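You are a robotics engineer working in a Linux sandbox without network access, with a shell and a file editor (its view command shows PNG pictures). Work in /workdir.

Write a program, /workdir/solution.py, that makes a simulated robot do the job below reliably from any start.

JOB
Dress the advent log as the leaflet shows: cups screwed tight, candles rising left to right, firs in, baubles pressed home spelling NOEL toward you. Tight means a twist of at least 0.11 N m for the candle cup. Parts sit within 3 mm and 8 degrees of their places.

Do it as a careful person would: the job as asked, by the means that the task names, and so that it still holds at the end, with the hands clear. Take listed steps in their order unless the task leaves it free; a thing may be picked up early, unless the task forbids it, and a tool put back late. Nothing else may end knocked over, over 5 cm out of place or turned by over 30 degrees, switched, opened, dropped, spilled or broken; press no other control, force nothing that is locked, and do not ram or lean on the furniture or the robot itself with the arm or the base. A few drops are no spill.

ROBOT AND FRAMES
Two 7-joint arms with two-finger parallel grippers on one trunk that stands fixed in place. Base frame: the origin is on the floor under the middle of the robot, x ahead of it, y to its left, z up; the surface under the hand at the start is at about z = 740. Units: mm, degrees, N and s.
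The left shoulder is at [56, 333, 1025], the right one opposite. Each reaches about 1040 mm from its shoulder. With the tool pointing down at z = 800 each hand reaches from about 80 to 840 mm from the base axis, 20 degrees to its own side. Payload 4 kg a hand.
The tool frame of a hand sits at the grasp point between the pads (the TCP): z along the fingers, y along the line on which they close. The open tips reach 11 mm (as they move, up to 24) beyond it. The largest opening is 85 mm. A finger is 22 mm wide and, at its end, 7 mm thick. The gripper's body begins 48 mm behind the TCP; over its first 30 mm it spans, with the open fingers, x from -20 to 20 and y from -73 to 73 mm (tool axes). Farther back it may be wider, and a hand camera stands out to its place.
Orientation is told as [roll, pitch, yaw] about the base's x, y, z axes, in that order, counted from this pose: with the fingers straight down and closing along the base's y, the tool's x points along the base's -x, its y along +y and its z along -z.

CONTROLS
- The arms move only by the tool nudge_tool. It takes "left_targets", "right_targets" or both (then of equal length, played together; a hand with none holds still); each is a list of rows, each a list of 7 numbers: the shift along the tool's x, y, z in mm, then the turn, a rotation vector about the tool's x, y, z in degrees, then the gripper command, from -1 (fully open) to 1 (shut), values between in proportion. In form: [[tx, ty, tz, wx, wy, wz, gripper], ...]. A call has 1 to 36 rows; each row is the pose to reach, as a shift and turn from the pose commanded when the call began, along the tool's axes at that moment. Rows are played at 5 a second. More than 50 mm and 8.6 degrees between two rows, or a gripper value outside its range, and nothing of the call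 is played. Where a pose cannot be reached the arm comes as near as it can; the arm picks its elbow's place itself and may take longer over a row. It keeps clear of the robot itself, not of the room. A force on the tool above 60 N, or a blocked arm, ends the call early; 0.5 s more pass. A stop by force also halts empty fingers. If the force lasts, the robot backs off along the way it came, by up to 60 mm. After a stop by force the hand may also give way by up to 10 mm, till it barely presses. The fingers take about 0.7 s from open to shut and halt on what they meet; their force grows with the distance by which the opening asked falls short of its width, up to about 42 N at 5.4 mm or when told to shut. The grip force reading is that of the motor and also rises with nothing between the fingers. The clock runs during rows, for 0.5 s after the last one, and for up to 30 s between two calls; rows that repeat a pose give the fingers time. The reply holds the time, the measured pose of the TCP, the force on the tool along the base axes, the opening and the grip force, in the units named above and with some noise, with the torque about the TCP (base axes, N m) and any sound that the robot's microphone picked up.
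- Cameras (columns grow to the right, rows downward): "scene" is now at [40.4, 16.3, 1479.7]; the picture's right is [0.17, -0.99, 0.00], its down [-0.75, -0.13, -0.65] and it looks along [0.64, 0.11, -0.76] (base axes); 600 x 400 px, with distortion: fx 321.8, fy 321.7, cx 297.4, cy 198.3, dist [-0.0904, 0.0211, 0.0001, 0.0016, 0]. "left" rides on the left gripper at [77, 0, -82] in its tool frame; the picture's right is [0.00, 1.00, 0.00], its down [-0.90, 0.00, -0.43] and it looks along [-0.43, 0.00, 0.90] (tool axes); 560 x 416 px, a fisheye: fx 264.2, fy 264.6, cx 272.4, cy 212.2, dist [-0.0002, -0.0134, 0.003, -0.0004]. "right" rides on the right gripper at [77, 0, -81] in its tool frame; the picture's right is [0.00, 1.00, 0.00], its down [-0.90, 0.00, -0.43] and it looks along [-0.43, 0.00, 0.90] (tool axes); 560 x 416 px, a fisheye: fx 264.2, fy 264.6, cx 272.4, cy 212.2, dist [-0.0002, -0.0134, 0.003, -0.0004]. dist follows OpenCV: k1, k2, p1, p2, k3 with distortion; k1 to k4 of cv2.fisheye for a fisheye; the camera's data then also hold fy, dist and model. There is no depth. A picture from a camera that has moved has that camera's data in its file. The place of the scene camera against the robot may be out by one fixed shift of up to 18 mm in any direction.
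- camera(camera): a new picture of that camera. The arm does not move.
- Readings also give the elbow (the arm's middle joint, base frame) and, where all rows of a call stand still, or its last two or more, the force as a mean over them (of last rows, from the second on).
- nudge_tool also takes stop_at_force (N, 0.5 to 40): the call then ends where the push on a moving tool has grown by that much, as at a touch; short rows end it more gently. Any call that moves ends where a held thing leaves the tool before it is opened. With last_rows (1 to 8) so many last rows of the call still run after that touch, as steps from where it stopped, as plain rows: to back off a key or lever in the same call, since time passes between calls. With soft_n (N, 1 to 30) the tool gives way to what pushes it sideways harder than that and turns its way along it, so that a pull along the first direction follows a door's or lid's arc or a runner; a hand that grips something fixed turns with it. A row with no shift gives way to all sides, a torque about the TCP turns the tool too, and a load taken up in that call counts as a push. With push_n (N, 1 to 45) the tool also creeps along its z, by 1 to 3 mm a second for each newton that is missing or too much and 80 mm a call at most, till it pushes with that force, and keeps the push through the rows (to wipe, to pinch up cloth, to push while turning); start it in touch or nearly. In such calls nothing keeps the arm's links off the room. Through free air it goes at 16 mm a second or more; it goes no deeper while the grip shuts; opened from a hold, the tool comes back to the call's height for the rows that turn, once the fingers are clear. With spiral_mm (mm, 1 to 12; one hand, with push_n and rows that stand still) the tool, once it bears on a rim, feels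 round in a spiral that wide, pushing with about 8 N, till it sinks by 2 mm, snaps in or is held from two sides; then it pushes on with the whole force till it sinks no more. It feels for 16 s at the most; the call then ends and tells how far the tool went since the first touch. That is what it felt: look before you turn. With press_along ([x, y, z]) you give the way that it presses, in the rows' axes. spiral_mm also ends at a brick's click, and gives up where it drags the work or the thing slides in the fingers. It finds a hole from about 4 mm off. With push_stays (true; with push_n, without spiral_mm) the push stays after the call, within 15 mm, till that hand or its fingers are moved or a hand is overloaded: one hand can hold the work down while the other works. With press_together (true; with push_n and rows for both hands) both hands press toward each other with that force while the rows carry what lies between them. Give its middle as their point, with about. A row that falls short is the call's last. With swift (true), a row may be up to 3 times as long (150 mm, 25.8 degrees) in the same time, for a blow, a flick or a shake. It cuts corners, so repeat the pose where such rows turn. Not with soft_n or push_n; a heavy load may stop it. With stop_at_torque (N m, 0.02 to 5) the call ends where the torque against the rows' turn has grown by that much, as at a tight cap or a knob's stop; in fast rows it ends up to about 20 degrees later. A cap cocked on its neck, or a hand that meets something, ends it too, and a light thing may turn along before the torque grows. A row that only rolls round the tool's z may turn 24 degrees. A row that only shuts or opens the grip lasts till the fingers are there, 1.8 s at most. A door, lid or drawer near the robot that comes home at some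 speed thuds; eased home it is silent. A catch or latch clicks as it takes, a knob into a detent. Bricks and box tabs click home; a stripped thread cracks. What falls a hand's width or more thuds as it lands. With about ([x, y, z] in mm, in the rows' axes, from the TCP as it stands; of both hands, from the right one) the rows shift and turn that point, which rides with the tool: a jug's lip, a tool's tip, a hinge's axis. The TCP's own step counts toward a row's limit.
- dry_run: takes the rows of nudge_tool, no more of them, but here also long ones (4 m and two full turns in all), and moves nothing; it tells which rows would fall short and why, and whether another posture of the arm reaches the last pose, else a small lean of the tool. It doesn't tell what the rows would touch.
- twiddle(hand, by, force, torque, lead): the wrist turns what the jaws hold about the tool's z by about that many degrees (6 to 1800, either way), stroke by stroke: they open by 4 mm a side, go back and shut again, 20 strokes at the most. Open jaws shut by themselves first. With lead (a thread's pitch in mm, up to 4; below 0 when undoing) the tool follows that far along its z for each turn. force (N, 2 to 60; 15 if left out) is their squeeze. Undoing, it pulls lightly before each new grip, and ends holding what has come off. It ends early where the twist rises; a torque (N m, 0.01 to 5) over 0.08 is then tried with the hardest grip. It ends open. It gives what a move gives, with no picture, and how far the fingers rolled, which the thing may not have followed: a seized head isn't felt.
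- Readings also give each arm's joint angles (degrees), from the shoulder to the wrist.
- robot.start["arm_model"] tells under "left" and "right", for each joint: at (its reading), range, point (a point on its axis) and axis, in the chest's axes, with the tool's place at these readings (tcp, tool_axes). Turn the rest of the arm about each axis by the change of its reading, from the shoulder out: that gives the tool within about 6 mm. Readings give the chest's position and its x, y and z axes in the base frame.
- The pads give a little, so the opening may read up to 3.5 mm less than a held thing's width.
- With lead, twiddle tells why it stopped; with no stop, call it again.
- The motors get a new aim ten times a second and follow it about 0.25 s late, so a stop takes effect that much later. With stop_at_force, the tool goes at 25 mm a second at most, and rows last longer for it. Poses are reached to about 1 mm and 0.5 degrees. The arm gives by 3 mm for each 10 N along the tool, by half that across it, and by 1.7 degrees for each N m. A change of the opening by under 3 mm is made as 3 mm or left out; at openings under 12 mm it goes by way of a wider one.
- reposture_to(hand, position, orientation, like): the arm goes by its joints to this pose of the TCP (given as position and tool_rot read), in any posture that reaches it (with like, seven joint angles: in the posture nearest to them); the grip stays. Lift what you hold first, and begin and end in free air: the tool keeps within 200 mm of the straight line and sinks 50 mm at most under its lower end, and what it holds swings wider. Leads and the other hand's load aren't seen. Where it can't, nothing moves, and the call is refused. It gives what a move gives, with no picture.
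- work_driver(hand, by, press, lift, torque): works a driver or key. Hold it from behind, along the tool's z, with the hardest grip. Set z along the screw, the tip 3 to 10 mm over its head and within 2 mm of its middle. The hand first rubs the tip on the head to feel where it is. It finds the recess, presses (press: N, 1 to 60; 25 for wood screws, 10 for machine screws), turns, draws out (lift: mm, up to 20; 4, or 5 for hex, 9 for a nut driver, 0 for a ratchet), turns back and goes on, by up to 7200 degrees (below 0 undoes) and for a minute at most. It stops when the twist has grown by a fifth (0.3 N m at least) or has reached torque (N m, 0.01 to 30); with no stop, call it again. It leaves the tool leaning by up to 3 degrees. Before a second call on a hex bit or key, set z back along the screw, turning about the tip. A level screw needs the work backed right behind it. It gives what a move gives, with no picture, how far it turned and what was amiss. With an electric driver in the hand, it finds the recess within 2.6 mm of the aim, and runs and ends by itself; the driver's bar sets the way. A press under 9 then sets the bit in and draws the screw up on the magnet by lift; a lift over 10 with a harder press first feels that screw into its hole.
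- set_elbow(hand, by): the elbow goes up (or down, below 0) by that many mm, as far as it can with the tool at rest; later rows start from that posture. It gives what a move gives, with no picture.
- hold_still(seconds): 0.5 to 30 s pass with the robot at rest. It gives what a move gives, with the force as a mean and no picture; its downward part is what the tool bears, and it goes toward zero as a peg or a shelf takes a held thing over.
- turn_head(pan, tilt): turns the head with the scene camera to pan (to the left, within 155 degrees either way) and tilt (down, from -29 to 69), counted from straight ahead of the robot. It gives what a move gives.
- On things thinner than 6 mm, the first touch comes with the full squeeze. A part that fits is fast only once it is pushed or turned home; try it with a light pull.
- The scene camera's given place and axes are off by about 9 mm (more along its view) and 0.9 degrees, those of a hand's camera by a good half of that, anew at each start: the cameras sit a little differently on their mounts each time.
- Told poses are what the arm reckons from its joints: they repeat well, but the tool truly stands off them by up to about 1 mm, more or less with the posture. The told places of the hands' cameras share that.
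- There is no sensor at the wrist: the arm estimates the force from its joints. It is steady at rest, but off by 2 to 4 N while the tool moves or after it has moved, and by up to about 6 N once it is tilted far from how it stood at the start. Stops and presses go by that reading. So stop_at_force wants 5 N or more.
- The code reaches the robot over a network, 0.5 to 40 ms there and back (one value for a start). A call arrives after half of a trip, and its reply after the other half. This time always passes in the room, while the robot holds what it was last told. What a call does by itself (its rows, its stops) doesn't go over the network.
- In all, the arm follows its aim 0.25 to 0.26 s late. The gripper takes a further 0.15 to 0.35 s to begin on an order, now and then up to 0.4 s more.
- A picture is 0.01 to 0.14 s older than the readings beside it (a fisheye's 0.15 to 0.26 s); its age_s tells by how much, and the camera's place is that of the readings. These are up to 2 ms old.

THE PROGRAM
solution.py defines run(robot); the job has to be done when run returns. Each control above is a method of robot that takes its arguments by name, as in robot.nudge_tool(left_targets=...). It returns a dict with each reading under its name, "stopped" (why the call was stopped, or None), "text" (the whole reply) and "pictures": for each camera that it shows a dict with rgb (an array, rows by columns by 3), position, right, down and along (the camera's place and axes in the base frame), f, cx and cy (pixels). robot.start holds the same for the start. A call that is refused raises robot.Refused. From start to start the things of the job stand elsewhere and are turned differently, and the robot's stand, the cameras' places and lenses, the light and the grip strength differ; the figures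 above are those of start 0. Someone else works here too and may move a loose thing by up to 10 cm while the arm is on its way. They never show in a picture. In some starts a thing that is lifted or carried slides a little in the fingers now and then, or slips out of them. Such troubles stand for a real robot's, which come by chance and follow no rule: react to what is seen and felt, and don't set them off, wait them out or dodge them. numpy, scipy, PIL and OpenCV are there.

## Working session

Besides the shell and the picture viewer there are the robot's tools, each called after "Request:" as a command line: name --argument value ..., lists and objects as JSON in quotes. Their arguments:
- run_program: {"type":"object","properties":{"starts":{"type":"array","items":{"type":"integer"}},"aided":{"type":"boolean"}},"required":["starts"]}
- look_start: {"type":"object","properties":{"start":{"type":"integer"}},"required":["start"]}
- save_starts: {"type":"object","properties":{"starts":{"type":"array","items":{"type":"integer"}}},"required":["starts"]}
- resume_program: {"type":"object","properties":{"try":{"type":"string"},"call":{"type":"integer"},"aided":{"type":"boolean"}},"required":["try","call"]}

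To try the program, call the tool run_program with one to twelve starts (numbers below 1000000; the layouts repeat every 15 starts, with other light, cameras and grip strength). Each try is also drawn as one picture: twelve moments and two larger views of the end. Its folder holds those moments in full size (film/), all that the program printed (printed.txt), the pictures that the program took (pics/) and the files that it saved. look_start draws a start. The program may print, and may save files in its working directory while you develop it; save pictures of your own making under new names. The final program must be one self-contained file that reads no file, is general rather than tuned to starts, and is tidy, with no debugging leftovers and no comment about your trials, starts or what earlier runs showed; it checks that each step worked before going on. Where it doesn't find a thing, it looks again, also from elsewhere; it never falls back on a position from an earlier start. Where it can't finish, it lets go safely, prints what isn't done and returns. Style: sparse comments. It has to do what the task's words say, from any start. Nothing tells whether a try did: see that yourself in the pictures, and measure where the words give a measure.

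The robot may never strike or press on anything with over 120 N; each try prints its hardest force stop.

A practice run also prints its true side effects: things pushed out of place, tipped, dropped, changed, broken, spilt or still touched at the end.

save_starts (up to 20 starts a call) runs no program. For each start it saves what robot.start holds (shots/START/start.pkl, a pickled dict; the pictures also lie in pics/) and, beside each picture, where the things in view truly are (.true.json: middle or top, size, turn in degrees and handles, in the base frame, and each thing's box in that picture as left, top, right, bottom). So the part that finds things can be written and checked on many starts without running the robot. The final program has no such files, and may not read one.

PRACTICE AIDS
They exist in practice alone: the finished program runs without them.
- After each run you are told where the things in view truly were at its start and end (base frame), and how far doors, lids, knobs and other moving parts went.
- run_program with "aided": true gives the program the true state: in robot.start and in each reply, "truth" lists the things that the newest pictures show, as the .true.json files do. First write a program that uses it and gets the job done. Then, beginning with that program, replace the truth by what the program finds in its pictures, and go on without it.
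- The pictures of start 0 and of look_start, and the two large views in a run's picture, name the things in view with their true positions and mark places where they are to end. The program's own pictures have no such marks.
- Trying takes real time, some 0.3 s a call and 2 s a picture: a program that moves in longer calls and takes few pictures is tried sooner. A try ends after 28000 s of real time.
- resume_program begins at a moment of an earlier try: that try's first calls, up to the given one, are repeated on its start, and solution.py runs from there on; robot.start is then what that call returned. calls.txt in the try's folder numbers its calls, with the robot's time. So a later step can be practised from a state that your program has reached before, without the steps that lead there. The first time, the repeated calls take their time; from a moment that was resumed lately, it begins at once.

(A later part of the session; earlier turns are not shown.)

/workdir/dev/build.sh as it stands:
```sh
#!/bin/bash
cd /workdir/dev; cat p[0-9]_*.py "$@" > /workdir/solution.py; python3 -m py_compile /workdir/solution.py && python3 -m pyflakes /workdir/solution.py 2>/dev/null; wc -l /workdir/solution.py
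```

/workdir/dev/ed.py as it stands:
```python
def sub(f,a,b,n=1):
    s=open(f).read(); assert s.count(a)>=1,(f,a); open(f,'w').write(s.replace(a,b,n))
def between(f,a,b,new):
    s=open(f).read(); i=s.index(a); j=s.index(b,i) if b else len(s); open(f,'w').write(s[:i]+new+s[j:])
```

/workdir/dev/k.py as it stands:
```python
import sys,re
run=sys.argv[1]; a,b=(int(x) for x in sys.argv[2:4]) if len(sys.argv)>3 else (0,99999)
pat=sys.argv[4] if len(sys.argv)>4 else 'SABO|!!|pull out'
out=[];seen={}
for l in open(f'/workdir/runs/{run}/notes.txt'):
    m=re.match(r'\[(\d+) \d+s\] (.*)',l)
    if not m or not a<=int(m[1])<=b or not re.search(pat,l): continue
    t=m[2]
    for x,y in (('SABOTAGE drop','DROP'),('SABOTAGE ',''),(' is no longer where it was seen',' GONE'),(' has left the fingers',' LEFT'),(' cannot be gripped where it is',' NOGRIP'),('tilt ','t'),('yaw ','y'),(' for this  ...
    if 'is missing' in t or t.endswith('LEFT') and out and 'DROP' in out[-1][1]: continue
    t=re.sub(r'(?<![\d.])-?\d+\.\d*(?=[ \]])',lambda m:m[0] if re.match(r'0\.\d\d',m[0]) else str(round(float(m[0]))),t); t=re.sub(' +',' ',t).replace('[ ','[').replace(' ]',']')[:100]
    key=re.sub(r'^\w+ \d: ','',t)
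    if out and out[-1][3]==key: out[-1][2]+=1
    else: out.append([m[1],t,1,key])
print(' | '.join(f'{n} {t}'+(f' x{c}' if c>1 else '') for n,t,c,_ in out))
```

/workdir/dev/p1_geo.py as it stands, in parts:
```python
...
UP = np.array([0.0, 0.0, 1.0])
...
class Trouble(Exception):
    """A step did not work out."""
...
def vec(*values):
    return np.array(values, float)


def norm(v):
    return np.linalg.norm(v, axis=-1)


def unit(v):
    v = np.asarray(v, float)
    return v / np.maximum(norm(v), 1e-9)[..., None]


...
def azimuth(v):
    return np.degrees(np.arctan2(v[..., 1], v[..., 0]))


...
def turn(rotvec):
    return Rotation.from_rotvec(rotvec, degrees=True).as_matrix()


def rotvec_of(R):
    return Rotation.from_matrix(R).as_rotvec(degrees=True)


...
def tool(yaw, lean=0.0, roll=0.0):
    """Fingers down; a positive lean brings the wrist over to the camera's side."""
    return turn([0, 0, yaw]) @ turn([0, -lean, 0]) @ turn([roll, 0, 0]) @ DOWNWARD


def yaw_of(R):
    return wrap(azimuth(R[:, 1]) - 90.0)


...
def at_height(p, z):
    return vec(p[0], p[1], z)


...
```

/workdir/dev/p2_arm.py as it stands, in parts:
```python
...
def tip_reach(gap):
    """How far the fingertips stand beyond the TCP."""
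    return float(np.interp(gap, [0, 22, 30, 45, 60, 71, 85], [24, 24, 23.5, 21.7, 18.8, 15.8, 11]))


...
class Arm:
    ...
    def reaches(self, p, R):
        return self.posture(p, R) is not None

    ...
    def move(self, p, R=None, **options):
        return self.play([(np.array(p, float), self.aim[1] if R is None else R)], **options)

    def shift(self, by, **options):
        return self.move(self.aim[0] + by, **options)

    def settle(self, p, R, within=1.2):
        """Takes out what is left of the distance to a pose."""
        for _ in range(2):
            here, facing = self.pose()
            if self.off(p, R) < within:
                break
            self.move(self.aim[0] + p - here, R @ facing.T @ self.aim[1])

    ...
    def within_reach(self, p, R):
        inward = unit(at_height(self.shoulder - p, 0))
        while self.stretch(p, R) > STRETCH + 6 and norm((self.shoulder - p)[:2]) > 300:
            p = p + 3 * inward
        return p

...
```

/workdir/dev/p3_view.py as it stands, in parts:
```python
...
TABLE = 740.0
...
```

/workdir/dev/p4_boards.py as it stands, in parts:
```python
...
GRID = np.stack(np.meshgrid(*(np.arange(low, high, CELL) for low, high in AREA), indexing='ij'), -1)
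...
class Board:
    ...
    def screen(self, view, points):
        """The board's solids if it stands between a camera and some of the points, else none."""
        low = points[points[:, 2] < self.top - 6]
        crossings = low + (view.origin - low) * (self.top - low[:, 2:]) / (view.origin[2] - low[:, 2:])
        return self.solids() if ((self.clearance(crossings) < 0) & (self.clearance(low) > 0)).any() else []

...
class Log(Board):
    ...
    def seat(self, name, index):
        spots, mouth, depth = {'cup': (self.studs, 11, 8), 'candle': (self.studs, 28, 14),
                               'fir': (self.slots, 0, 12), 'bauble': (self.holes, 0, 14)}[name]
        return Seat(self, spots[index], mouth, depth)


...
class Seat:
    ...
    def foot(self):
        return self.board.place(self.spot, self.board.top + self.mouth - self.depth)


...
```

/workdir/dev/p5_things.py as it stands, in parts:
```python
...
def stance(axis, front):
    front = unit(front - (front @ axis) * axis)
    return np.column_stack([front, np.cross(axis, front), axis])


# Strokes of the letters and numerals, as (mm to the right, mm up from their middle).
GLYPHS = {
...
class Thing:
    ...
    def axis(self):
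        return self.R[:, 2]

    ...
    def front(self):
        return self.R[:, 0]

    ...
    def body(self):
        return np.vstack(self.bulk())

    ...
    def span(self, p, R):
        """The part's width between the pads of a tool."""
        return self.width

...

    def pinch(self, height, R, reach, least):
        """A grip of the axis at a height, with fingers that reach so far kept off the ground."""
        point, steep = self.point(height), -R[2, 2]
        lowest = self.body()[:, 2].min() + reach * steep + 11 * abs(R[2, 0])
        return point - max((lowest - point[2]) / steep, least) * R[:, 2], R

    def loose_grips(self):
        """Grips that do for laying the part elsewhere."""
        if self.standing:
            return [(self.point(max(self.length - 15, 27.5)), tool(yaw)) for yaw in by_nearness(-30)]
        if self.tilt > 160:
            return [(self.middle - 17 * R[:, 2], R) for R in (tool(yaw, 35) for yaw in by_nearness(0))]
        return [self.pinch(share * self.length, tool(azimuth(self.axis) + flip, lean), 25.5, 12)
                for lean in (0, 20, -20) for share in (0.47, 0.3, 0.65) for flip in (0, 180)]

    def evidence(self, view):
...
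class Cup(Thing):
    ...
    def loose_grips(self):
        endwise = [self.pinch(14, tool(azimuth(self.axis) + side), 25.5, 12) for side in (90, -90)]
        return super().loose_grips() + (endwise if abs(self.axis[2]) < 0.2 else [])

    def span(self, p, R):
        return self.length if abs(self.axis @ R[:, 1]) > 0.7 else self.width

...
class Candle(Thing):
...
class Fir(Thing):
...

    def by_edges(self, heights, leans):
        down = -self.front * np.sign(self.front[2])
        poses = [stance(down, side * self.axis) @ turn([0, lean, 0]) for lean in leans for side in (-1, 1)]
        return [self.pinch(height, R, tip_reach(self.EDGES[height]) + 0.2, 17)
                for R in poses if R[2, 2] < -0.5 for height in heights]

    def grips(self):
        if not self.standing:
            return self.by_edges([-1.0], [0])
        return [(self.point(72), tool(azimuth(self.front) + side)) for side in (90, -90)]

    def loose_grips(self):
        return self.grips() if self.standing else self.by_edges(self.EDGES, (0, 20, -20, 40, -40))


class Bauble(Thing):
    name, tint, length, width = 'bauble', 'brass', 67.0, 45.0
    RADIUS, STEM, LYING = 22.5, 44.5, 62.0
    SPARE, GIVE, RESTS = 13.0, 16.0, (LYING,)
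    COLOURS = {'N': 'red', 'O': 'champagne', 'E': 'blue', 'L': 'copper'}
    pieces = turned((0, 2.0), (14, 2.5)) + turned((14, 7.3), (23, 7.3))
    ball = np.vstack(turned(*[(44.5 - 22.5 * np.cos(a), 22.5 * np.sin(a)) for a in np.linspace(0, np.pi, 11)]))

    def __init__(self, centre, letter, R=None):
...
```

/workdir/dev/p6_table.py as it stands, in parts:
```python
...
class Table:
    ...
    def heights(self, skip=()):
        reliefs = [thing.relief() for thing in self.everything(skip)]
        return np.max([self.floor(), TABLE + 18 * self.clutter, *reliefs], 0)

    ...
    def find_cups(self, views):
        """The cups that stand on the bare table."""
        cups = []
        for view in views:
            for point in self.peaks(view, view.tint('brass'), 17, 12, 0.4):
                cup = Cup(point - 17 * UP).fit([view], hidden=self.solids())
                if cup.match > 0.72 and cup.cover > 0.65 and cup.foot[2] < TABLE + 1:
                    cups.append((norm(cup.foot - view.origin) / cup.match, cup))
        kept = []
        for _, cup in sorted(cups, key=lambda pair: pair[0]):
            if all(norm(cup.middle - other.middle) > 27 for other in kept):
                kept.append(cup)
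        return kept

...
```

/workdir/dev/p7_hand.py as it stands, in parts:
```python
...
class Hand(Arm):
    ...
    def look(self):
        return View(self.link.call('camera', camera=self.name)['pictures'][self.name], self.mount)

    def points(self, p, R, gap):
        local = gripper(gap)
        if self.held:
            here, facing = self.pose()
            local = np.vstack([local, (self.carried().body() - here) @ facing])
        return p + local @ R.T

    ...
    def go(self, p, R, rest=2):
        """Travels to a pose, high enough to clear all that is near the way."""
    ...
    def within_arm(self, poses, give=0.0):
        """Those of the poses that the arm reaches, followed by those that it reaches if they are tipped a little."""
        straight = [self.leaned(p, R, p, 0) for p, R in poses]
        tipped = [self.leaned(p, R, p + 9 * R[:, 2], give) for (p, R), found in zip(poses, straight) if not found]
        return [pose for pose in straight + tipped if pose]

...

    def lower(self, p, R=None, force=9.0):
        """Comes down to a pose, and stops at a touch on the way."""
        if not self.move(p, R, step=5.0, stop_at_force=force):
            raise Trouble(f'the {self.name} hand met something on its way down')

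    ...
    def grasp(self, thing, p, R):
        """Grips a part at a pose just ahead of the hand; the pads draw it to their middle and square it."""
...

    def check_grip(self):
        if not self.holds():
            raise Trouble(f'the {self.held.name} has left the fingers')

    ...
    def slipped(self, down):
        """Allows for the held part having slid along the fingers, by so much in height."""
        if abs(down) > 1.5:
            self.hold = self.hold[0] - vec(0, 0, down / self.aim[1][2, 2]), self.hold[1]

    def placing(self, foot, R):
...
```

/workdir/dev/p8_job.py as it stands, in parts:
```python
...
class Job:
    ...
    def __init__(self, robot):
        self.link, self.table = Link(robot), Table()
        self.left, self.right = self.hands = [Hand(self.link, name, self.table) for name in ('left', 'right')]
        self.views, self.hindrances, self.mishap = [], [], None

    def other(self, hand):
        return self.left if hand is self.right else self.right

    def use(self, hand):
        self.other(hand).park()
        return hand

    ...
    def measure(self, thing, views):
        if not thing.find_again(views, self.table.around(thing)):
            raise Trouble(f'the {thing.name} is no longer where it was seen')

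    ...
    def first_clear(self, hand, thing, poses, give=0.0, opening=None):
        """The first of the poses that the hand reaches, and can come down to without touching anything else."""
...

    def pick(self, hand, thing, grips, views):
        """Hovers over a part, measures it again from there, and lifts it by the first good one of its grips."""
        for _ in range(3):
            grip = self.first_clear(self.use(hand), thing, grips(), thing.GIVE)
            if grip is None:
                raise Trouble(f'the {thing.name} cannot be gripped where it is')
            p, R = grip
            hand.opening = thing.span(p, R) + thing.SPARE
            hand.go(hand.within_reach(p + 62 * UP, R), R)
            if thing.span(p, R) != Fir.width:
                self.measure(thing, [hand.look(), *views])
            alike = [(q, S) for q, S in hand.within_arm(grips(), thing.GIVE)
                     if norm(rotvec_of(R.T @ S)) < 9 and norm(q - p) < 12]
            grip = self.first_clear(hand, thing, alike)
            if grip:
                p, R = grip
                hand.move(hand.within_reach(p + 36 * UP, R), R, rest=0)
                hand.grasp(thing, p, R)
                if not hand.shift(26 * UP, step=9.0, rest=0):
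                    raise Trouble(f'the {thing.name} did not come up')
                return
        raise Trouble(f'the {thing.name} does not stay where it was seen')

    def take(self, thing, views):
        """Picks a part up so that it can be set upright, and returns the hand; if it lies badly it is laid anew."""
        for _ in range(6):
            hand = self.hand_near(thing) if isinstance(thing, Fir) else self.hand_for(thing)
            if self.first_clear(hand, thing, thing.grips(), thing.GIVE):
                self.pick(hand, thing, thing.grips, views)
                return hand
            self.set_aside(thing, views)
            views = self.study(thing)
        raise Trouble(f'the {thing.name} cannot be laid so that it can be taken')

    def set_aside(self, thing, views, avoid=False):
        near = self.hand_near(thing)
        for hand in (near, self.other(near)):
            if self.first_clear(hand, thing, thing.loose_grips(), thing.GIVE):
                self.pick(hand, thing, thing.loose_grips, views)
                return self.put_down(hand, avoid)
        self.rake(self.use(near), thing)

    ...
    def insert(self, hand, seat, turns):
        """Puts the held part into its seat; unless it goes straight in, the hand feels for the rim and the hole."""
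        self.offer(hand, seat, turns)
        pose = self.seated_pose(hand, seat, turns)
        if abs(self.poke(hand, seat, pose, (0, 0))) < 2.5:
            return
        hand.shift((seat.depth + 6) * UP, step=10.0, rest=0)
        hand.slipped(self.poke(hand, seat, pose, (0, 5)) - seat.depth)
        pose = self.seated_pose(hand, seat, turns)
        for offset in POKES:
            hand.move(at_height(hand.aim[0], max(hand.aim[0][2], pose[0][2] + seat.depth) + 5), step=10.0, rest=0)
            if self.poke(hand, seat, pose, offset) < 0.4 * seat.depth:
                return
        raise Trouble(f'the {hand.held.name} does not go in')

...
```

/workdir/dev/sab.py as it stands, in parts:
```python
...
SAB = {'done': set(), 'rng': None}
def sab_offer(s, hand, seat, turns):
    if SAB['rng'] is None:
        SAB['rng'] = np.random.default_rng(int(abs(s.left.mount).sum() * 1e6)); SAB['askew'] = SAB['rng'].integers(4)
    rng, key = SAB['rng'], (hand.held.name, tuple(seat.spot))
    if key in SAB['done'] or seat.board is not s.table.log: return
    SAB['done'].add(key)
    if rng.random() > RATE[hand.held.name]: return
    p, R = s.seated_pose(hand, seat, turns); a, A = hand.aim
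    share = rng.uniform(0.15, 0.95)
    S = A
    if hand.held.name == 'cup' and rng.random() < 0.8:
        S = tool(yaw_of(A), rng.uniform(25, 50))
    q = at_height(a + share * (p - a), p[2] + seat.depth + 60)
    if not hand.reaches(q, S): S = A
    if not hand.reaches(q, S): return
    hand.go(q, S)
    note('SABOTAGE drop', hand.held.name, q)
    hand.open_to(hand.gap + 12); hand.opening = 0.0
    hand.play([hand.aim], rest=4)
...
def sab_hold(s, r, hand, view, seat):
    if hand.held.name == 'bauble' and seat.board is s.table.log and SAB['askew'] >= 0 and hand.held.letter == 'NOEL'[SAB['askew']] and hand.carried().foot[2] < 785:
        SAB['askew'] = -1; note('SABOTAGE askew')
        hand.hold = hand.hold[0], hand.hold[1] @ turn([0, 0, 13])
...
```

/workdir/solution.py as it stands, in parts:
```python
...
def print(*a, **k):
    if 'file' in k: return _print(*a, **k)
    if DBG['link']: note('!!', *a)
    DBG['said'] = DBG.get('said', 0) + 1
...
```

```bash
cd /workdir/dev && mkdir -p old5 && cp p*.py old5/ && cat ed.py && cat > /tmp/e.py <<'EOF'
from ed import *
sub('p6_table.py',"""                if cup.match > 0.72 and cup.cover > 0.65 and cup.foot[2] < TABLE + 1:
""","""                in_full_view = not any(board.screen(view, cup.body()) for board in self.boards)
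                if cup.match > 0.72 and cup.cover > 0.65 and cup.foot[2] < TABLE + 1 and in_full_view:
""")
sub('p7_hand.py','''        """Allows for the held part having slid along the fingers, by so much in height."""
        if abs(down) > 1.5:
            self.hold = self.hold[0] - vec(0, 0, down / self.aim[1][2, 2]), self.hold[1]
''','''        """Allows for the held part having slid down between the pads."""
        if abs(down) > 1.5:
            self.hold = self.hold[0] - down * UP @ self.aim[1], self.hold[1]
''')
sub('p7_hand.py','''    def lower(self, p, R=None, force=9.0):
''','''    def over(self, p, R, height):
        """The point so far over a pose, or as near to that as the arm reaches."""
        tops = [self.within_reach(p + share * height * UP, R) for share in (1, 0.75, 0.5)]
        return next((top for top in tops if self.reaches(top, R)), tops[-1])

    def rise_to(self, z):
        """After a push the arm's aim lies deeper than the tool, so this may take two steps."""
        p, R = at_height(self.aim[0], z), self.aim[1]
        self.move(p, step=10.0, rest=0)
        self.settle(p, R, 2.0)

    def lower(self, p, R=None, force=9.0):
''')
between('p5_things.py','    def pinch(self, height, R, reach, least):','    def loose_grips','''    def pinches(self, height, facings, reach, least):
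        """Grips of the axis at a height, where fingers that reach so far get beside it and stay off the ground."""
        point, ground = self.point(height), self.body()[:, 2].min()
        backs = [reach + (ground + 11 * abs(R[2, 0]) - point[2]) / -R[2, 2] for R in facings]
        return [(point - max(back, least) * R[:, 2], R) for back, R in zip(backs, facings) if back < reach - 0.5]

''')
sub('p5_things.py','''        return [self.pinch(share * self.length, tool(azimuth(self.axis) + flip, lean), 25.5, 12)
                for lean in (0, 20, -20) for share in (0.47, 0.3, 0.65) for flip in (0, 180)]
''','''        return [grip for lean in LEANS for share in (0.47, 0.3, 0.65) for grip in
                self.pinches(share * self.length, [tool(azimuth(self.axis) + flip, lean) for flip in (0, 180)], 25.5, 12)]
''')
sub('p5_things.py','''        endwise = [self.pinch(14, tool(azimuth(self.axis) + side), 25.5, 12) for side in (90, -90)]
        return super().loose_grips() + (endwise if abs(self.axis[2]) < 0.2 else [])
''','''        endwise = [tool(azimuth(self.axis) + side, lean) for lean in LEANS for side in (90, -90)]
        return super().loose_grips() + self.pinches(14, endwise if abs(self.axis[2]) < 0.2 else [], 25.5, 12)
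''')
sub('p5_things.py','''# Strokes of the letters''','''LEANS = (0, 20, -20, 40, -40)

# Strokes of the letters''')
between('p5_things.py','    def by_edges(self','class Bauble','''    def by_edges(self, heights, leans):
        down = -self.front * np.sign(self.front[2])
        facings = [stance(down, side * self.axis) @ turn([0, lean, 0]) for lean in leans for side in (-1, 1)]
        return [grip for R in facings if R[2, 2] < -0.5 for height in heights
                for grip in self.pinches(height, [R], tip_reach(self.EDGES[height]) + 0.2, 17)]

    def grips(self):
        if self.tilt > 40:
            return self.by_edges([-1.0], [0])
        return [(self.point(height), stance(-self.axis, side * self.R[:, 1]))
                for height in (72, 84) for side in (-1, 1)]

    def loose_grips(self):
        return self.grips() if self.tilt < 40 else self.by_edges(self.EDGES, LEANS)


''')
sub('p8_job.py',"self.views, self.hindrances, self.mishap = [], [], None","self.views, self.hindrances, self.failed_grips, self.mishap = [], [], [], None")
between('p8_job.py','    def pick(self','    def take(self','''    def good_grip(self, hand, thing, grips):
        """The first grip that is within reach and clear, and has not failed twice."""
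        fresh = [grip for grip in hand.within_arm(grips, thing.GIVE)
                 if sum(alike(grip, old, 4, 6) for old in self.failed_grips) < 2]
        return self.first_clear(hand, thing, fresh)

    def pick(self, hand, thing, grips, views):
        """Hovers over a part, measures it again from there, and lifts it by the first good one of its grips."""
        for _ in range(3):
            grip = self.good_grip(self.use(hand), thing, grips())
            if grip is None:
                raise Trouble(f'the {thing.name} cannot be gripped where it is')
            try:
                hand.opening = thing.span(*grip) + thing.SPARE
                hand.go(hand.over(*grip, 62), grip[1])
                if thing.span(*grip) != Fir.width:
                    self.measure(thing, [hand.look(), *views])
                near = [pose for pose in hand.within_arm(grips(), thing.GIVE) if alike(pose, grip, 12, 9)]
                pose = self.first_clear(hand, thing, sorted(near, key=lambda pose: norm(pose[0] - grip[0]) > 6))
                if pose:
                    return hand.lift(thing, *pose)
            except Trouble:
                self.failed_grips.append(grip)
                raise
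        raise Trouble(f'the {thing.name} does not stay where it was seen')

''')
sub('p8_job.py',"            if self.first_clear(hand, thing, thing.grips(), thing.GIVE):","            if self.good_grip(hand, thing, thing.grips()):")
sub('p8_job.py',"            if self.first_clear(hand, thing, thing.loose_grips(), thing.GIVE):","            if self.good_grip(hand, thing, thing.loose_grips()):")
sub('p7_hand.py','''    def check_grip(self):
''','''    def lift(self, thing, p, R):
        self.move(self.within_reach(p + 36 * UP, R), R, rest=0)
        self.grasp(thing, p, R)
        if not self.shift(26 * UP, step=9.0, rest=0):
            raise Trouble(f'the {thing.name} did not come up')

    def check_grip(self):
''')
sub('p8_job.py',"        hand.shift((seat.depth + 6) * UP, step=10.0, rest=0)\n","        hand.rise_to(hand.aim[0][2] + seat.depth + 6)\n")
sub('p8_job.py',"            hand.move(at_height(hand.aim[0], max(hand.aim[0][2], pose[0][2] + seat.depth) + 5), step=10.0, rest=0)\n","            hand.rise_to(max(hand.aim[0][2], pose[0][2] + seat.depth) + 4)\n")
EOF
PYTHONPATH=.:$PYTHONPATH python3 /tmp/e.py; cat p1_geo.py; grep -n "pinch" p*.py | grep -v "Log\|log\." | head -20
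```

```text
def sub(f,a,b,n=1):
    s=open(f).read(); assert s.count(a)>=1,(f,a); open(f,'w').write(s.replace(a,b,n))
def between(f,a,b,new):
    s=open(f).read(); i=s.index(a); j=s.index(b,i) if b else len(s); open(f,'w').write(s[:i]+new+s[j:])
"""Dresses the advent log: cups, candles, firs and baubles, in the order of the leaflet.

Units are mm, degrees and N. Poses are a point and a rotation matrix in the base frame.
"""
import contextlib
import copy
import heapq
import itertools

import cv2
import numpy as np
from scipy import ndimage
from scipy.optimize import least_squares
from scipy.spatial.transform import Rotation

UP = np.array([0.0, 0.0, 1.0])
DOWNWARD = np.diag([-1.0, 1.0, -1.0])


class Trouble(Exception):
    """A step did not work out."""


# ---------------------------------------------------------------- geometry

def vec(*values):
    return np.array(values, float)


def norm(v):
    return np.linalg.norm(v, axis=-1)


def unit(v):
    v = np.asarray(v, float)
    return v / np.maximum(norm(v), 1e-9)[..., None]


def wrap(angle):
    return (angle + 180.0) % 360.0 - 180.0


def heading(angle):
    a = np.radians(angle)
    return np.stack([np.cos(a), np.sin(a), np.zeros_like(a)], -1)


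def azimuth(v):
    return np.degrees(np.arctan2(v[..., 1], v[..., 0]))


def angle_between(a, b):
    return np.degrees(np.arccos(np.clip(np.sum(unit(a) * unit(b), -1), -1, 1)))


def signed_angle(a, b, axis):
    return np.degrees(np.arctan2(np.cross(a, b) @ axis, a @ b - (a @ axis) * (b @ axis)))


def turn(rotvec):
    return Rotation.from_rotvec(rotvec, degrees=True).as_matrix()


def rotvec_of(R):
    return Rotation.from_matrix(R).as_rotvec(degrees=True)


def turn_onto(a, b):
    """The shortest turn that takes direction a to direction b."""
    return turn(unit(np.cross(a, b)) * angle_between(a, b))


def tool(yaw, lean=0.0, roll=0.0):
    """Fingers down; a positive lean brings the wrist over to the camera's side."""
    return turn([0, 0, yaw]) @ turn([0, -lean, 0]) @ turn([roll, 0, 0]) @ DOWNWARD


def yaw_of(R):
    return wrap(azimuth(R[:, 1]) - 90.0)


def by_nearness(wanted):
    """Angles all round, the nearest to the wanted one first."""
    return [wanted + step for step in sorted(range(-170, 181, 10), key=abs)]


def at_height(p, z):
    return vec(p[0], p[1], z)


def across(axis):
    """Two unit vectors square to an axis."""
    a = unit(np.cross(axis, UP if abs(axis[2]) < 0.9 else vec(1, 0, 0)))
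    return a, np.cross(axis, a)
p4_boards.py:108:    def pinch(self, stud, yaw, lean):
p5_things.py:116:    def pinches(self, height, facings, reach, least):
p5_things.py:129:                self.pinches(share * self.length, [tool(azimuth(self.axis) + flip, lean) for flip in (0, 180)], 25.5, 12)]
p5_things.py:289:        return super().loose_grips() + self.pinches(14, endwise if abs(self.axis[2]) < 0.2 else [], 25.5, 12)
p5_things.py:366:                for grip in self.pinches(height, [R], tip_reach(self.EDGES[height]) + 0.2, 17)]
p8_job.py:280:        """A pinch of an outer stud for each hand, and how many poses of the route the two can follow."""
p8_job.py:295:        def hover(hand, pinch):
p8_job.py:314:        pinches, count = self.plan_drag(route)
p8_job.py:315:        for hand, pinch in zip(self.hands, pinches):
p8_job.py:319:            if self.follow(hand, hand.look(), log, pinch[0]) > 12:
```

```bash
cd /workdir/dev && cat > /tmp/e.py <<'EOF'
from ed import *
between('p5_things.py','    def pinches(self','    def loose_grips','''    def pinches(self, height, facings, reach, least):
        """Grips of the axis at a height, where fingers that reach so far get beside it and stay off the ground."""
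        point, ground, grips = self.point(height), self.body()[:, 2].min(), []
        for R in facings:
            p = point - max(reach + (point[2] - ground - 11 * abs(R[2, 0])) / R[2, 2], least) * R[:, 2]
            corners = (p + reach * R[:, 2] + np.outer((-11, 11), R[:, 0]) - self.foot) @ self.R
            if ((corners[:, :2] @ unit(R[:, 2] @ self.R[:, :2]) > 0.5) & (corners[:, 2] > 0)).any():
                grips.append((p, R))
        return grips

''')
sub('p5_things.py','''        return [grip for lean in LEANS for share in (0.47, 0.3, 0.65) for grip in
                self.pinches(share * self.length, [tool(azimuth(self.axis) + flip, lean) for flip in (0, 180)], 25.5, 12)]
''','''        facings = [[tool(azimuth(self.axis) + flip, lean) for flip in (0, 180)] for lean in LEANS]
        return [grip for pair in facings for share in (0.47, 0.3, 0.65)
                for grip in self.pinches(share * self.length, pair, 25.5, 12)]
''')
sub('p8_job.py','''                near = [pose for pose in hand.within_arm(grips(), thing.GIVE) if alike(pose, grip, 12, 9)]
                pose = self.first_clear(hand, thing, sorted(near, key=lambda pose: norm(pose[0] - grip[0]) > 6))
''','''                near = [pose for pose in hand.within_arm(grips(), thing.GIVE) if alike(pose, grip, 11, 9)]
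                pose = self.first_clear(hand, thing, near)
''')
sub('p1_geo.py','''def by_nearness''','''def alike(pose, other, distance, angle):
    return norm(pose[0] - other[0]) < distance and norm(rotvec_of(pose[1].T @ other[1])) < angle


def by_nearness''')
EOF
PYTHONPATH=.:$PYTHONPATH python3 /tmp/e.py; ./build.sh; cat > /tmp/t.py <<'EOF'
import sys; sys.path.insert(0,'/workdir')
from solution import *
np.set_printoptions(precision=1,suppress=True)
def fir(tilt,roll=0):
    f=Fir(vec(500,0,0),turn([0,0,30])@turn([0,tilt,0])@turn([0,0,roll])); f.foot[2]+=740-f.body()[:,2].min(); return f
for t,r in ((0,0),(20,0),(58,0),(80,0),(90,0),(100,0),(115,0),(106,90),(102,45)):
    f=fir(t,r); print(t,r,len(f.grips()),len(f.loose_grips()),[(round(yaw_of(R)),round(f.span(p,R))) for p,R in f.loose_grips()[:5]])
f=fir(0); print([(p,round(yaw_of(R)),R[:,2]) for p,R in f.grips()], azimuth(f.front))
for t in (0,30,65,84,90,115,150,180):
    c=Cup(vec(500,0,0),turn([0,t,0])); c.foot[2]+=740-c.body()[:,2].min(); d=Candle(vec(500,0,0),turn([0,t,0])); d.foot[2]+=740-d.body()[:,2].min()
    print(t,len(c.grips()),len(c.loose_grips()),len(d.grips()),len(d.loose_grips()))
EOF
python3 /tmp/t.py
```

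```text
2257 /workdir/solution.py
0 0 4 4 [(120, 4), (-60, 4), (120, 4), (-60, 4)]
20 0 4 4 [(120, 4), (-60, 4), (120, 4), (-60, 4)]
58 0 0 20 [(30, 48), (30, 34), (-150, 48), (-150, 34), (30, 30)]
80 0 0 24 [(30, 48), (30, 34), (-150, 48), (-150, 34), (30, 30)]
90 0 2 26 [(30, 30), (30, 48), (30, 34), (-150, 30), (-150, 48)]
100 0 2 28 [(30, 30), (30, 48), (30, 34), (-150, 30), (-150, 48)]
115 0 2 22 [(30, 30), (30, 48), (30, 34), (-150, 30), (-150, 48)]
106 90 0 0 []
102 45 2 22 [(18, 30), (18, 48), (18, 34), (-162, 30), (-162, 48)]
[(array([500.,   0., 812.]), 120, array([-0., -0., -1.])), (array([500.,   0., 812.]), -60, array([-0., -0., -1.])), (array([500.,   0., 824.]), 120, array([-0., -0., -1.])), (array([500.,   0., 824.]), -60, array([-0., -0., -1.]))] 29.999999999999996
0 36 36 15 36
30 1 28 1 30
65 1 30 1 30
84 1 40 1 30
90 1 40 1 30
115 0 30 0 30
150 0 30 0 30
180 0 36 0 36
```

```bash
cd /workdir/dev && python3 - <<'EOF'
from ed import *
sub('sab.py',"    q = at_height(a + share * (p - a), p[2] + seat.depth + 60)\n","    q = at_height(a + share * (p - a), p[2] + seat.depth + 60)\n    near = norm(GRID - q[:2]) < 100\n    q[2] = max(q[2], s.table.heights()[near].max() + 8 - hand.points(np.zeros(3), S, 40)[:, 2].min())\n")
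sub('sab.py',"SAB['askew'] = SAB['rng'].integers(4)","SAB['askew'] = -1")
EOF
./build.sh dbg.py sab.py
```

```text
2371 /workdir/solution.py
```

Request:
run_program --starts '[48,51,52,56,57,58,59]' --aided true

```text
start 48: the program ran to its end; ended at 2435 s after 1004 calls; force stops 0; side effects: none; picture: runs/022_start48/film.png
truly, at the start (base frame, mm): birch log middle [710.0, 21.0, 768.0], turned -86.0 degrees; advent candle middle [698.0, -290.0, 775.0], turned -86.0 degrees; advent candle middle [758.0, -222.0, 783.0], turned -86.0 degrees; advent candle middle [694.0, -226.0, 790.0], turned -86.0 degrees; advent candle middle [762.0, -286.0, 798.0], turned -86.0 degrees; flat fir middle [793.0, 375.0, 794.0], turned -92.0 degrees; flat fir middle [791.0, 295.0, 794.0], turned -92.0 degrees; candle cup middle [461.0, -236.0, 754.0], turned 152.0 degrees; letter bauble middle [709.0, 302.0, 779.0], turned -92.0 degrees; candle cup middle [410.0, -315.0, 754.0], turned -84.0 degrees; letter bauble middle [484.0, 372.0, 757.0], turned -179.0 degrees; candle cup middle [491.0, -165.0, 754.0], turned 142.0 degrees; letter bauble middle [711.0, 372.0, 779.0], turned -92.0 degrees; candle cup middle [603.0, -202.0, 754.0], turned -171.0 degrees; letter bauble middle [544.0, 93.0, 757.0], turned 129.0 degrees; candle rack middle [728.0, -256.0, 748.0], turned -86.0 degrees
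truly, at the end (base frame, mm): birch log middle [496.0, 45.0, 768.0], turned -90.0 degrees; advent candle middle [526.0, 144.0, 830.0], turned -88.0 degrees; advent candle middle [526.0, 78.0, 838.0], turned 29.0 degrees; advent candle middle [526.0, 12.0, 845.0], turned -86.0 degrees; advent candle middle [526.0, -54.0, 853.0], turned 150.0 degrees; flat fir middle [496.0, 197.0, 819.0], turned -90.0 degrees; flat fir middle [496.0, -107.0, 819.0], turned -90.0 degrees; candle cup middle [526.0, 78.0, 799.0], turned 154.0 degrees; letter bauble middle [466.0, 144.0, 805.0], turned -88.0 degrees; candle cup middle [526.0, 144.0, 799.0], turned -84.0 degrees; letter bauble middle [466.0, 78.0, 805.0], turned -88.0 degrees; candle cup middle [526.0, 12.0, 799.0], turned 144.0 degrees; letter bauble middle [466.0, 12.0, 805.0], turned -88.0 degrees; candle cup middle [526.0, -54.0, 799.0], turned -6.0 degrees; letter bauble middle [466.0, -54.0, 805.0], turned -89.0 degrees
cup 4: the cup has left the fingers
candle 4: the candle has left the fingers
candle 3: the candle has left the fingers
candle 2: the candle has left the fingers
The log is dressed.

start 51: the program ran to its end; ended at 2658 s after 1162 calls; force stops 0; side effects: none; picture: runs/022_start51/film.png
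truly, at the start (base frame, mm): birch log middle [675.0, -79.0, 768.0], turned 117.0 degrees; advent candle middle [720.0, -424.0, 775.0], turned -90.0 degrees; advent candle middle [784.0, -360.0, 783.0], turned -90.0 degrees; advent candle middle [720.0, -360.0, 790.0], turned -90.0 degrees; advent candle middle [784.0, -424.0, 798.0], turned -90.0 degrees; flat fir middle [765.0, 254.0, 794.0], turned -90.0 degrees; flat fir middle [765.0, 174.0, 794.0], turned -90.0 degrees; candle cup middle [425.0, -304.0, 754.0], turned -111.0 degrees; letter bauble middle [683.0, 180.0, 779.0], turned -90.0 degrees; candle cup middle [463.0, -362.0, 754.0], turned -50.0 degrees; letter bauble middle [538.0, 359.0, 757.0], turned 38.0 degrees; candle cup middle [536.0, -310.0, 754.0], turned -164.0 degrees; letter bauble middle [719.0, 315.0, 763.0], turned 117.0 degrees; candle cup middle [638.0, -397.0, 754.0], turned -36.0 degrees; letter bauble middle [382.0, 124.0, 757.0], turned 156.0 degrees; pick rack middle [683.0, 215.0, 750.0], turned -90.0 degrees
truly, at the end (base frame, mm): birch log middle [478.0, -60.0, 768.0], turned -92.0 degrees; advent candle middle [512.0, 38.0, 830.0], turned 148.0 degrees; advent candle middle [510.0, -27.0, 838.0], turned -93.0 degrees; advent candle middle [507.0, -93.0, 845.0], turned -90.0 degrees; advent candle middle [505.0, -160.0, 853.0], turned -95.0 degrees; flat fir middle [473.0, -211.0, 819.0], turned -92.0 degrees; flat fir middle [484.0, 92.0, 819.0], turned -92.0 degrees; candle cup middle [512.0, 38.0, 799.0], turned -109.0 degrees; letter bauble middle [452.0, 40.0, 805.0], turned -90.0 degrees; candle cup middle [509.0, -28.0, 799.0], turned 159.0 degrees; letter bauble middle [449.0, -26.0, 805.0], turned -89.0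 degrees; candle cup middle [507.0, -94.0, 799.0], turned -164.0 degrees; letter bauble middle [447.0, -91.0, 805.0], turned -89.0 degrees; candle cup middle [505.0, -160.0, 799.0], turned -35.0 degrees; letter bauble middle [445.0, -157.0, 805.0], turned -91.0 degrees; tree topper middle [555.0, 620.0, 781.0], turned -90.0 degrees
cup 2: the cup has left the fingers
candle 4: the candle has left the fingers
candle 1: the candle has left the fingers
fir 2: the fir has left the fingers
The log is dressed.

start 52: the program ran to its end; ended at 3156 s after 1567 calls; force stops 0; side effects: log cup on the floor; picture: runs/022_start52/film.png
truly, at the start (base frame, mm): birch log middle [680.0, 49.0, 768.0], turned -90.0 degrees; advent candle middle [752.0, -278.0, 775.0], turned -87.0 degrees; advent candle middle [813.0, -211.0, 783.0], turned -87.0 degrees; advent candle middle [749.0, -214.0, 790.0], turned -87.0 degrees; advent candle middle [816.0, -275.0, 798.0], turned -87.0 degrees; flat fir middle [758.0, 397.0, 794.0], turned -106.0 degrees; flat fir middle [737.0, 320.0, 794.0], turned -106.0 degrees; candle cup middle [537.0, -16.0, 754.0], turned -169.0 degrees; letter bauble middle [590.0, 151.0, 757.0], turned 81.0 degrees; candle cup middle [482.0, -165.0, 754.0], turned -101.0 degrees; letter bauble middle [414.0, 254.0, 757.0], turned -37.0 degrees; candle cup middle [586.0, -156.0, 754.0], turned -141.0 degrees; letter bauble middle [678.0, 414.0, 779.0], turned -106.0 degrees; candle cup middle [594.0, -220.0, 754.0], turned -1.0 degrees; letter bauble middle [491.0, 215.0, 757.0], turned -95.0 degrees; pick rack middle [669.0, 380.0, 750.0], turned -106.0 degrees
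truly, at the end (base frame, mm): birch log middle [502.0, 50.0, 768.0], turned -90.0 degrees; advent candle middle [531.0, 149.0, 830.0], turned 152.0 degrees; advent candle middle [531.0, 83.0, 838.0], turned -90.0 degrees; advent candle middle [532.0, 17.0, 845.0], turned -89.0 degrees; advent candle middle [816.0, -275.0, 798.0], turned -87.0 degrees; flat fir middle [501.0, 202.0, 819.0], turned -90.0 degrees; flat fir middle [502.0, -102.0, 819.0], turned 90.0 degrees; candle cup middle [444.0, -426.0, 15.0], turned 166.0 degrees; letter bauble middle [471.0, 149.0, 805.0], turned -90.0 degrees; candle cup middle [532.0, 83.0, 799.0], turned -98.0 degrees; letter bauble middle [472.0, 83.0, 805.0], turned -90.0 degrees; candle cup middle [531.0, 149.0, 799.0], turned -140.0 degrees; letter bauble middle [472.0, 17.0, 805.0], turned -89.0 degrees; candle cup middle [532.0, 17.0, 799.0], turned 0.0 degrees; letter bauble middle [492.0, 49.0, 811.0], turned -72.0 degrees
cup 1: the cup has left the fingers
cup 4: no cup for this place is in sight
cup 4: no cup for this place is in sight
cup 4: no cup for this place is in sight
Not done: cup 4, candle 4, bauble 4

start 56: the program ran to its end; ended at 2316 s after 939 calls; force stops 0; side effects: none; picture: runs/022_start56/film.png
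truly, at the start (base frame, mm): birch log middle [637.0, 19.0, 768.0], turned -98.0 degrees; advent candle middle [695.0, -329.0, 775.0], turned -84.0 degrees; advent candle middle [752.0, -259.0, 783.0], turned -84.0 degrees; advent candle middle [689.0, -266.0, 790.0], turned -84.0 degrees; advent candle middle [759.0, -323.0, 798.0], turned -84.0 degrees; flat fir middle [787.0, 379.0, 794.0], turned -94.0 degrees; flat fir middle [782.0, 299.0, 794.0], turned -94.0 degrees; candle cup middle [516.0, -158.0, 754.0], turned -63.0 degrees; letter bauble middle [700.0, 310.0, 779.0], turned -94.0 degrees; candle cup middle [555.0, -357.0, 754.0], turned 155.0 degrees; letter bauble middle [407.0, 364.0, 757.0], turned 24.0 degrees; candle cup middle [584.0, -225.0, 754.0], turned -85.0 degrees; letter bauble middle [705.0, 380.0, 779.0], turned -94.0 degrees; candle cup middle [528.0, -263.0, 754.0], turned -102.0 degrees; letter bauble middle [478.0, 171.0, 757.0], turned 145.0 degrees; pick rack middle [703.0, 345.0, 750.0], turned -94.0 degrees
truly, at the end (base frame, mm): birch log middle [494.0, 29.0, 768.0], turned -90.0 degrees; advent candle middle [524.0, 128.0, 830.0], turned -93.0 degrees; advent candle middle [524.0, 62.0, 838.0], turned 30.0 degrees; advent candle middle [524.0, -4.0, 845.0], turned -91.0 degrees; advent candle middle [523.0, -70.0, 853.0], turned -90.0 degrees; flat fir middle [495.0, 181.0, 819.0], turned -90.0 degrees; flat fir middle [493.0, -123.0, 819.0], turned 90.0 degrees; candle cup middle [524.0, 128.0, 799.0], turned -62.0 degrees; letter bauble middle [464.0, 128.0, 805.0], turned -91.0 degrees; candle cup middle [524.0, -4.0, 799.0], turned 165.0 degrees; letter bauble middle [464.0, 62.0, 805.0], turned -90.0 degrees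; candle cup middle [523.0, -70.0, 799.0], turned -79.0 degrees; letter bauble middle [464.0, -4.0, 805.0], turned -88.0 degrees; candle cup middle [524.0, 62.0, 799.0], turned -100.0 degrees; letter bauble middle [463.0, -70.0, 805.0], turned -90.0 degrees
cup 3: the cup is no longer where it was seen
cup 3: the cup has left the fingers
cup 4: the cup has left the fingers
candle 4: the candle has left the fingers
The log is dressed.

start 57: the program ran to its end; ended at 2401 s after 982 calls; force stops 0; side effects: none; picture: runs/022_start57/film.png
truly, at the start (base frame, mm): birch log middle [711.0, -20.0, 768.0], turned -100.0 degrees; advent candle middle [713.0, -342.0, 775.0], turned -90.0 degrees; advent candle middle [777.0, -278.0, 783.0], turned -90.0 degrees; advent candle middle [713.0, -278.0, 790.0], turned -90.0 degrees; advent candle middle [777.0, -342.0, 798.0], turned -90.0 degrees; flat fir middle [747.0, 305.0, 794.0], turned -90.0 degrees; flat fir middle [747.0, 225.0, 794.0], turned -90.0 degrees; candle cup middle [515.0, -232.0, 754.0], turned -26.0 degrees; letter bauble middle [665.0, 230.0, 779.0], turned -90.0 degrees; candle cup middle [492.0, -350.0, 754.0], turned -168.0 degrees; letter bauble middle [489.0, 364.0, 757.0], turned -28.0 degrees; candle cup middle [595.0, -245.0, 754.0], turned -130.0 degrees; letter bauble middle [592.0, 382.0, 757.0], turned 125.0 degrees; candle cup middle [611.0, -382.0, 754.0], turned -32.0 degrees; letter bauble middle [427.0, 125.0, 757.0], turned 171.0 degrees; pick rack middle [665.0, 265.0, 750.0], turned -90.0 degrees
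truly, at the end (base frame, mm): birch log middle [496.0, -34.0, 768.0], turned -91.0 degrees; advent candle middle [527.0, 65.0, 830.0], turned 151.0 degrees; advent candle middle [526.0, -2.0, 838.0], turned -89.0 degrees; advent candle middle [525.0, -68.0, 845.0], turned -89.0 degrees; advent candle middle [524.0, -133.0, 853.0], turned -92.0 degrees; flat fir middle [498.0, 118.0, 819.0], turned -91.0 degrees; flat fir middle [493.0, -186.0, 819.0], turned 89.0 degrees; candle cup middle [527.0, 65.0, 799.0], turned -25.0 degrees; letter bauble middle [467.0, 66.0, 805.0], turned -90.0 degrees; candle cup middle [526.0, -1.0, 799.0], turned -165.0 degrees; letter bauble middle [466.0, 0.0, 805.0], turned -90.0 degrees; candle cup middle [525.0, -67.0, 799.0], turned -127.0 degrees; letter bauble middle [465.0, -66.0, 805.0], turned -88.0 degrees; candle cup middle [524.0, -133.0, 799.0], turned -33.0 degrees; letter bauble middle [464.0, -132.0, 805.0], turned -91.0 degrees
cup 4: the cup has left the fingers
candle 1: the candle has left the fingers
fir 2: the fir has left the fingers
fir 2: there is no way to put the fir down
The log is dressed.

start 58: the program ran to its end; ended at 6954 s after 3001 calls; force stops 0; side effects: log candle is still touched; log bauble is still touched; picture: runs/022_start58/film.png
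truly, at the start (base frame, mm): birch log middle [671.0, 16.0, 768.0], turned -90.0 degrees; advent candle middle [725.0, -298.0, 775.0], turned -93.0 degrees; advent candle middle [793.0, -238.0, 783.0], turned -93.0 degrees; advent candle middle [729.0, -234.0, 790.0], turned -93.0 degrees; advent candle middle [789.0, -302.0, 798.0], turned -93.0 degrees; flat fir middle [749.0, 328.0, 794.0], turned -94.0 degrees; flat fir middle [744.0, 249.0, 794.0], turned -94.0 degrees; candle cup middle [474.0, -128.0, 754.0], turned 84.0 degrees; letter bauble middle [662.0, 259.0, 779.0], turned -94.0 degrees; candle cup middle [657.0, -341.0, 754.0], turned -90.0 degrees; letter bauble middle [570.0, 388.0, 765.0], turned 72.0 degrees; candle cup middle [621.0, -227.0, 754.0], turned 34.0 degrees; letter bauble middle [670.0, 419.0, 757.0], turned -24.0 degrees; candle cup middle [551.0, -315.0, 754.0], turned -173.0 degrees; letter bauble middle [554.0, 218.0, 765.0], turned -117.0 degrees; pick rack middle [665.0, 294.0, 750.0], turned -94.0 degrees
truly, at the end (base frame, mm): birch log middle [494.0, -23.0, 768.0], turned -92.0 degrees; advent candle middle [526.0, 75.0, 830.0], turned -93.0 degrees; advent candle middle [525.0, 9.0, 838.0], turned -92.0 degrees; advent candle middle [522.0, -56.0, 845.0], turned 151.0 degrees; advent candle middle [521.0, -122.0, 853.0], turned -95.0 degrees; flat fir middle [489.0, -175.0, 819.0], turned 88.0 degrees; flat fir middle [498.0, 130.0, 819.0], turned 89.0 degrees; candle cup middle [527.0, 75.0, 799.0], turned 81.0 degrees; letter bauble middle [467.0, 77.0, 805.0], turned -93.0 degrees; candle cup middle [520.0, -123.0, 799.0], turned -90.0 degrees; letter bauble middle [465.0, 11.0, 805.0], turned -92.0 degrees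; candle cup middle [523.0, -57.0, 799.0], turned 34.0 degrees; letter bauble middle [463.0, -55.0, 805.0], turned -90.0 degrees; candle cup middle [525.0, 9.0, 799.0], turned -173.0 degrees; letter bauble middle [458.0, -108.0, 811.0], turned 16.0 degrees; candle rack middle [759.0, -268.0, 748.0], turned -93.0 degrees
candle 3: the candle has left the fingers
candle 2: the candle has left the fingers
fir 2: the fir has left the fingers
fir 1: the fir cannot be laid so that it can be taken
CRASH File "solution.py", line 193, in play | reply = self.link.call('nudge_tool', **{f'{self.name}_targets': self.rows(part)}, **options) | File "solution.py", line 2369, in call2 | if DBG['n'] > 3000: raise RuntimeError('practice cap') | ^^^^^^^^^^^^^^^^^^^^^^^^^^^^^^^^^^ | RuntimeError: practice cap |

start 59: the program ran to its end; ended at 2503 s after 1044 calls; force stops 0; side effects: none; picture: runs/022_start59/film.png
truly, at the start (base frame, mm): birch log middle [688.0, 118.0, 768.0], turned -89.0 degrees; advent candle middle [706.0, -223.0, 775.0], turned -87.0 degrees; advent candle middle [767.0, -156.0, 783.0], turned -87.0 degrees; advent candle middle [703.0, -159.0, 790.0], turned -87.0 degrees; advent candle middle [770.0, -220.0, 798.0], turned -87.0 degrees; flat fir middle [680.0, 512.0, 794.0], turned -65.0 degrees; flat fir middle [714.0, 440.0, 794.0], turned -65.0 degrees; candle cup middle [528.0, -13.0, 754.0], turned -2.0 degrees; letter bauble middle [637.0, 410.0, 779.0], turned -65.0 degrees; candle cup middle [525.0, -158.0, 754.0], turned -148.0 degrees; letter bauble middle [519.0, 327.0, 757.0], turned 146.0 degrees; candle cup middle [566.0, -67.0, 754.0], turned 22.0 degrees; letter bauble middle [608.0, 473.0, 779.0], turned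 -65.0 degrees; candle cup middle [607.0, -158.0, 754.0], turned -86.0 degrees; letter bauble middle [538.0, 177.0, 757.0], turned 98.0 degrees; pick rack middle [623.0, 442.0, 750.0], turned -65.0 degrees
truly, at the end (base frame, mm): birch log middle [488.0, 54.0, 768.0], turned -88.0 degrees; advent candle middle [514.0, 155.0, 830.0], turned -86.0 degrees; advent candle middle [517.0, 89.0, 838.0], turned -85.0 degrees; advent candle middle [519.0, 23.0, 845.0], turned -87.0 degrees; advent candle middle [523.0, -43.0, 853.0], turned 150.0 degrees; flat fir middle [494.0, -97.0, 819.0], turned 92.0 degrees; flat fir middle [482.0, 207.0, 819.0], turned 92.0 degrees; candle cup middle [520.0, 23.0, 799.0], turned 0.0 degrees; letter bauble middle [454.0, 152.0, 805.0], turned -87.0 degrees; candle cup middle [517.0, 89.0, 799.0], turned -84.0 degrees; letter bauble middle [457.0, 86.0, 805.0], turned -87.0 degrees; candle cup middle [514.0, 155.0, 799.0], turned 45.0 degrees; letter bauble middle [460.0, 20.0, 805.0], turned -86.0 degrees; candle cup middle [522.0, -43.0, 799.0], turned -5.0 degrees; letter bauble middle [462.0, -46.0, 805.0], turned -88.0 degrees; pick rack middle [622.0, 442.0, 750.0], turned -65.0 degrees
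cup 1: the cup has left the fingers
cup 2: the cup has left the fingers
cup 4: the cup has left the fingers
candle 4: the candle has left the fingers
The log is dressed.
```

```bash
cd /workdir/dev; for s in 48 51 52 56 57 58 59; do echo "--- $s"; python3 k.py 022_start$s 0 9999 'SABO|!!|pull out|rake' | cut -c1-1300; done
```

```text
--- 48
222 DROP cup [573 -145 883] | 242 rake cup [649 -233 755] | 348 DROP candle [667 -191 965] | 441 DROP candle [545 -15 985] | 541 DROP candle [651 -83 935] | 637 DROP fir [629 75 950] | 832 DROP bauble [555 233 923] | 1004 The log is dressed.
--- 51
199 DROP cup [492 -145 883] | 308 DROP candle [556 -208 965] | 424 DROP candle [663 -299 920] | 517 DROP fir [594 -21 950] | 588 DROP fir [699 156 917] | 607 rake fir [676 128 742] | 805 bauble 2: bauble does not go in | 973 DROP bauble [556 143 923] | 1162 The log is dressed.
--- 52
178 DROP cup [429 -78 884] | 290 cup 4: no cup SEEN x10 | 577 DROP candle [646 -72 920] | 806 DROP bauble [542 301 923] | 1031 DROP bauble [505 73 944] | 1067 bauble 4: no bauble SEEN x19 | 1567 Not done: cup 4, candle 4, bauble 4
--- 56
176 cup 3: cup GONE | 201 DROP cup [520 -26 883] | 256 DROP cup [549 -136 884] | 312 DROP candle [629 -183 965] | 397 DROP candle [551 25 970] | 584 DROP bauble [559 203 923] | 613 bauble 1: bauble GONE | 691 DROP bauble [665 319 896] | 939 The log is dressed.
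--- 57
205 DROP cup [561 -241 884] | 344 DROP candle [608 -110 955] | 426 DROP fir [638 95 917] | 447 rake fir [626 168 764] | 472 fir 2: there is no way to put fir down x4 | 744 DROP bauble [534 175 923] | 982 The log is dressed.
--- 58
262 DROP candle [691 -196 950] | 356 DROP candle [699 -140 936] | 444 DROP fir [582 -5 980] | 560 rake fir [564 -35 779] | 575 rake fir [563 -35 779] | 591 rake fir [561 -36 777] | 607 rake fir [561 -37 778] x3 | 654 fir 1: fir cannot be laid so that it can be taken | 697 rake fir [560 -38 777] x2 | 729 rake fir [561 -38 778] x2 | 761 rake fir [560 -38 778] | 776 rake fir [560 -39 777] | 792 fir 1: fir cannot be laid so that it can be taken | 846 rake fir [560 -39 777] | 862 rake fir [560 -40 778] x2 | 894 rake fir [560 -41 777] | 910 rake fir [560 -42 777] | 926 rake fir [565 -53 742] | 942 fir 1: fir cannot be laid so that it can be taken | 1016 DROP bauble [590 205 897] | 1248 DROP bauble [480 -30 960] | 1266 rake bauble [488 -58 808] | 1276 bauble 4: bauble GONE | 1287 rake bauble [486 -58 808] | 1298 bauble 4: bauble GONE | 1310 rake bauble [488 -57 808] | 1321 bauble 4: bauble GONE | 1332 rake bauble [486 -60 808] | 1342 bauble 4: bauble GONE | 1352 rake bauble [487 -60 808] | 1362 bauble 4: bauble GONE | 1372 rake bauble [483 -62 808] | 1382 bauble 4: bauble GONE | 1392 rake bauble [486 -58 808] | 1402 rake bauble [475 -70 808] | 1412 rake bauble [478 -93 808] | 1420 bauble 4: bauble GONE | 1431 rake bauble [492 -91 808] | 1439 rake bauble [479 -91 808] | 1448 rake bauble 
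--- 59
186 DROP cup [471 57 883] | 253 DROP cup [454 -143 884] | 342 DROP cup [540 -68 884] | 423 DROP candle [671 -149 965] | 533 DROP candle [551 56 970] | 670 DROP fir [649 376 917] | 743 DROP bauble [569 319 896] | 1044 The log is dressed.
```

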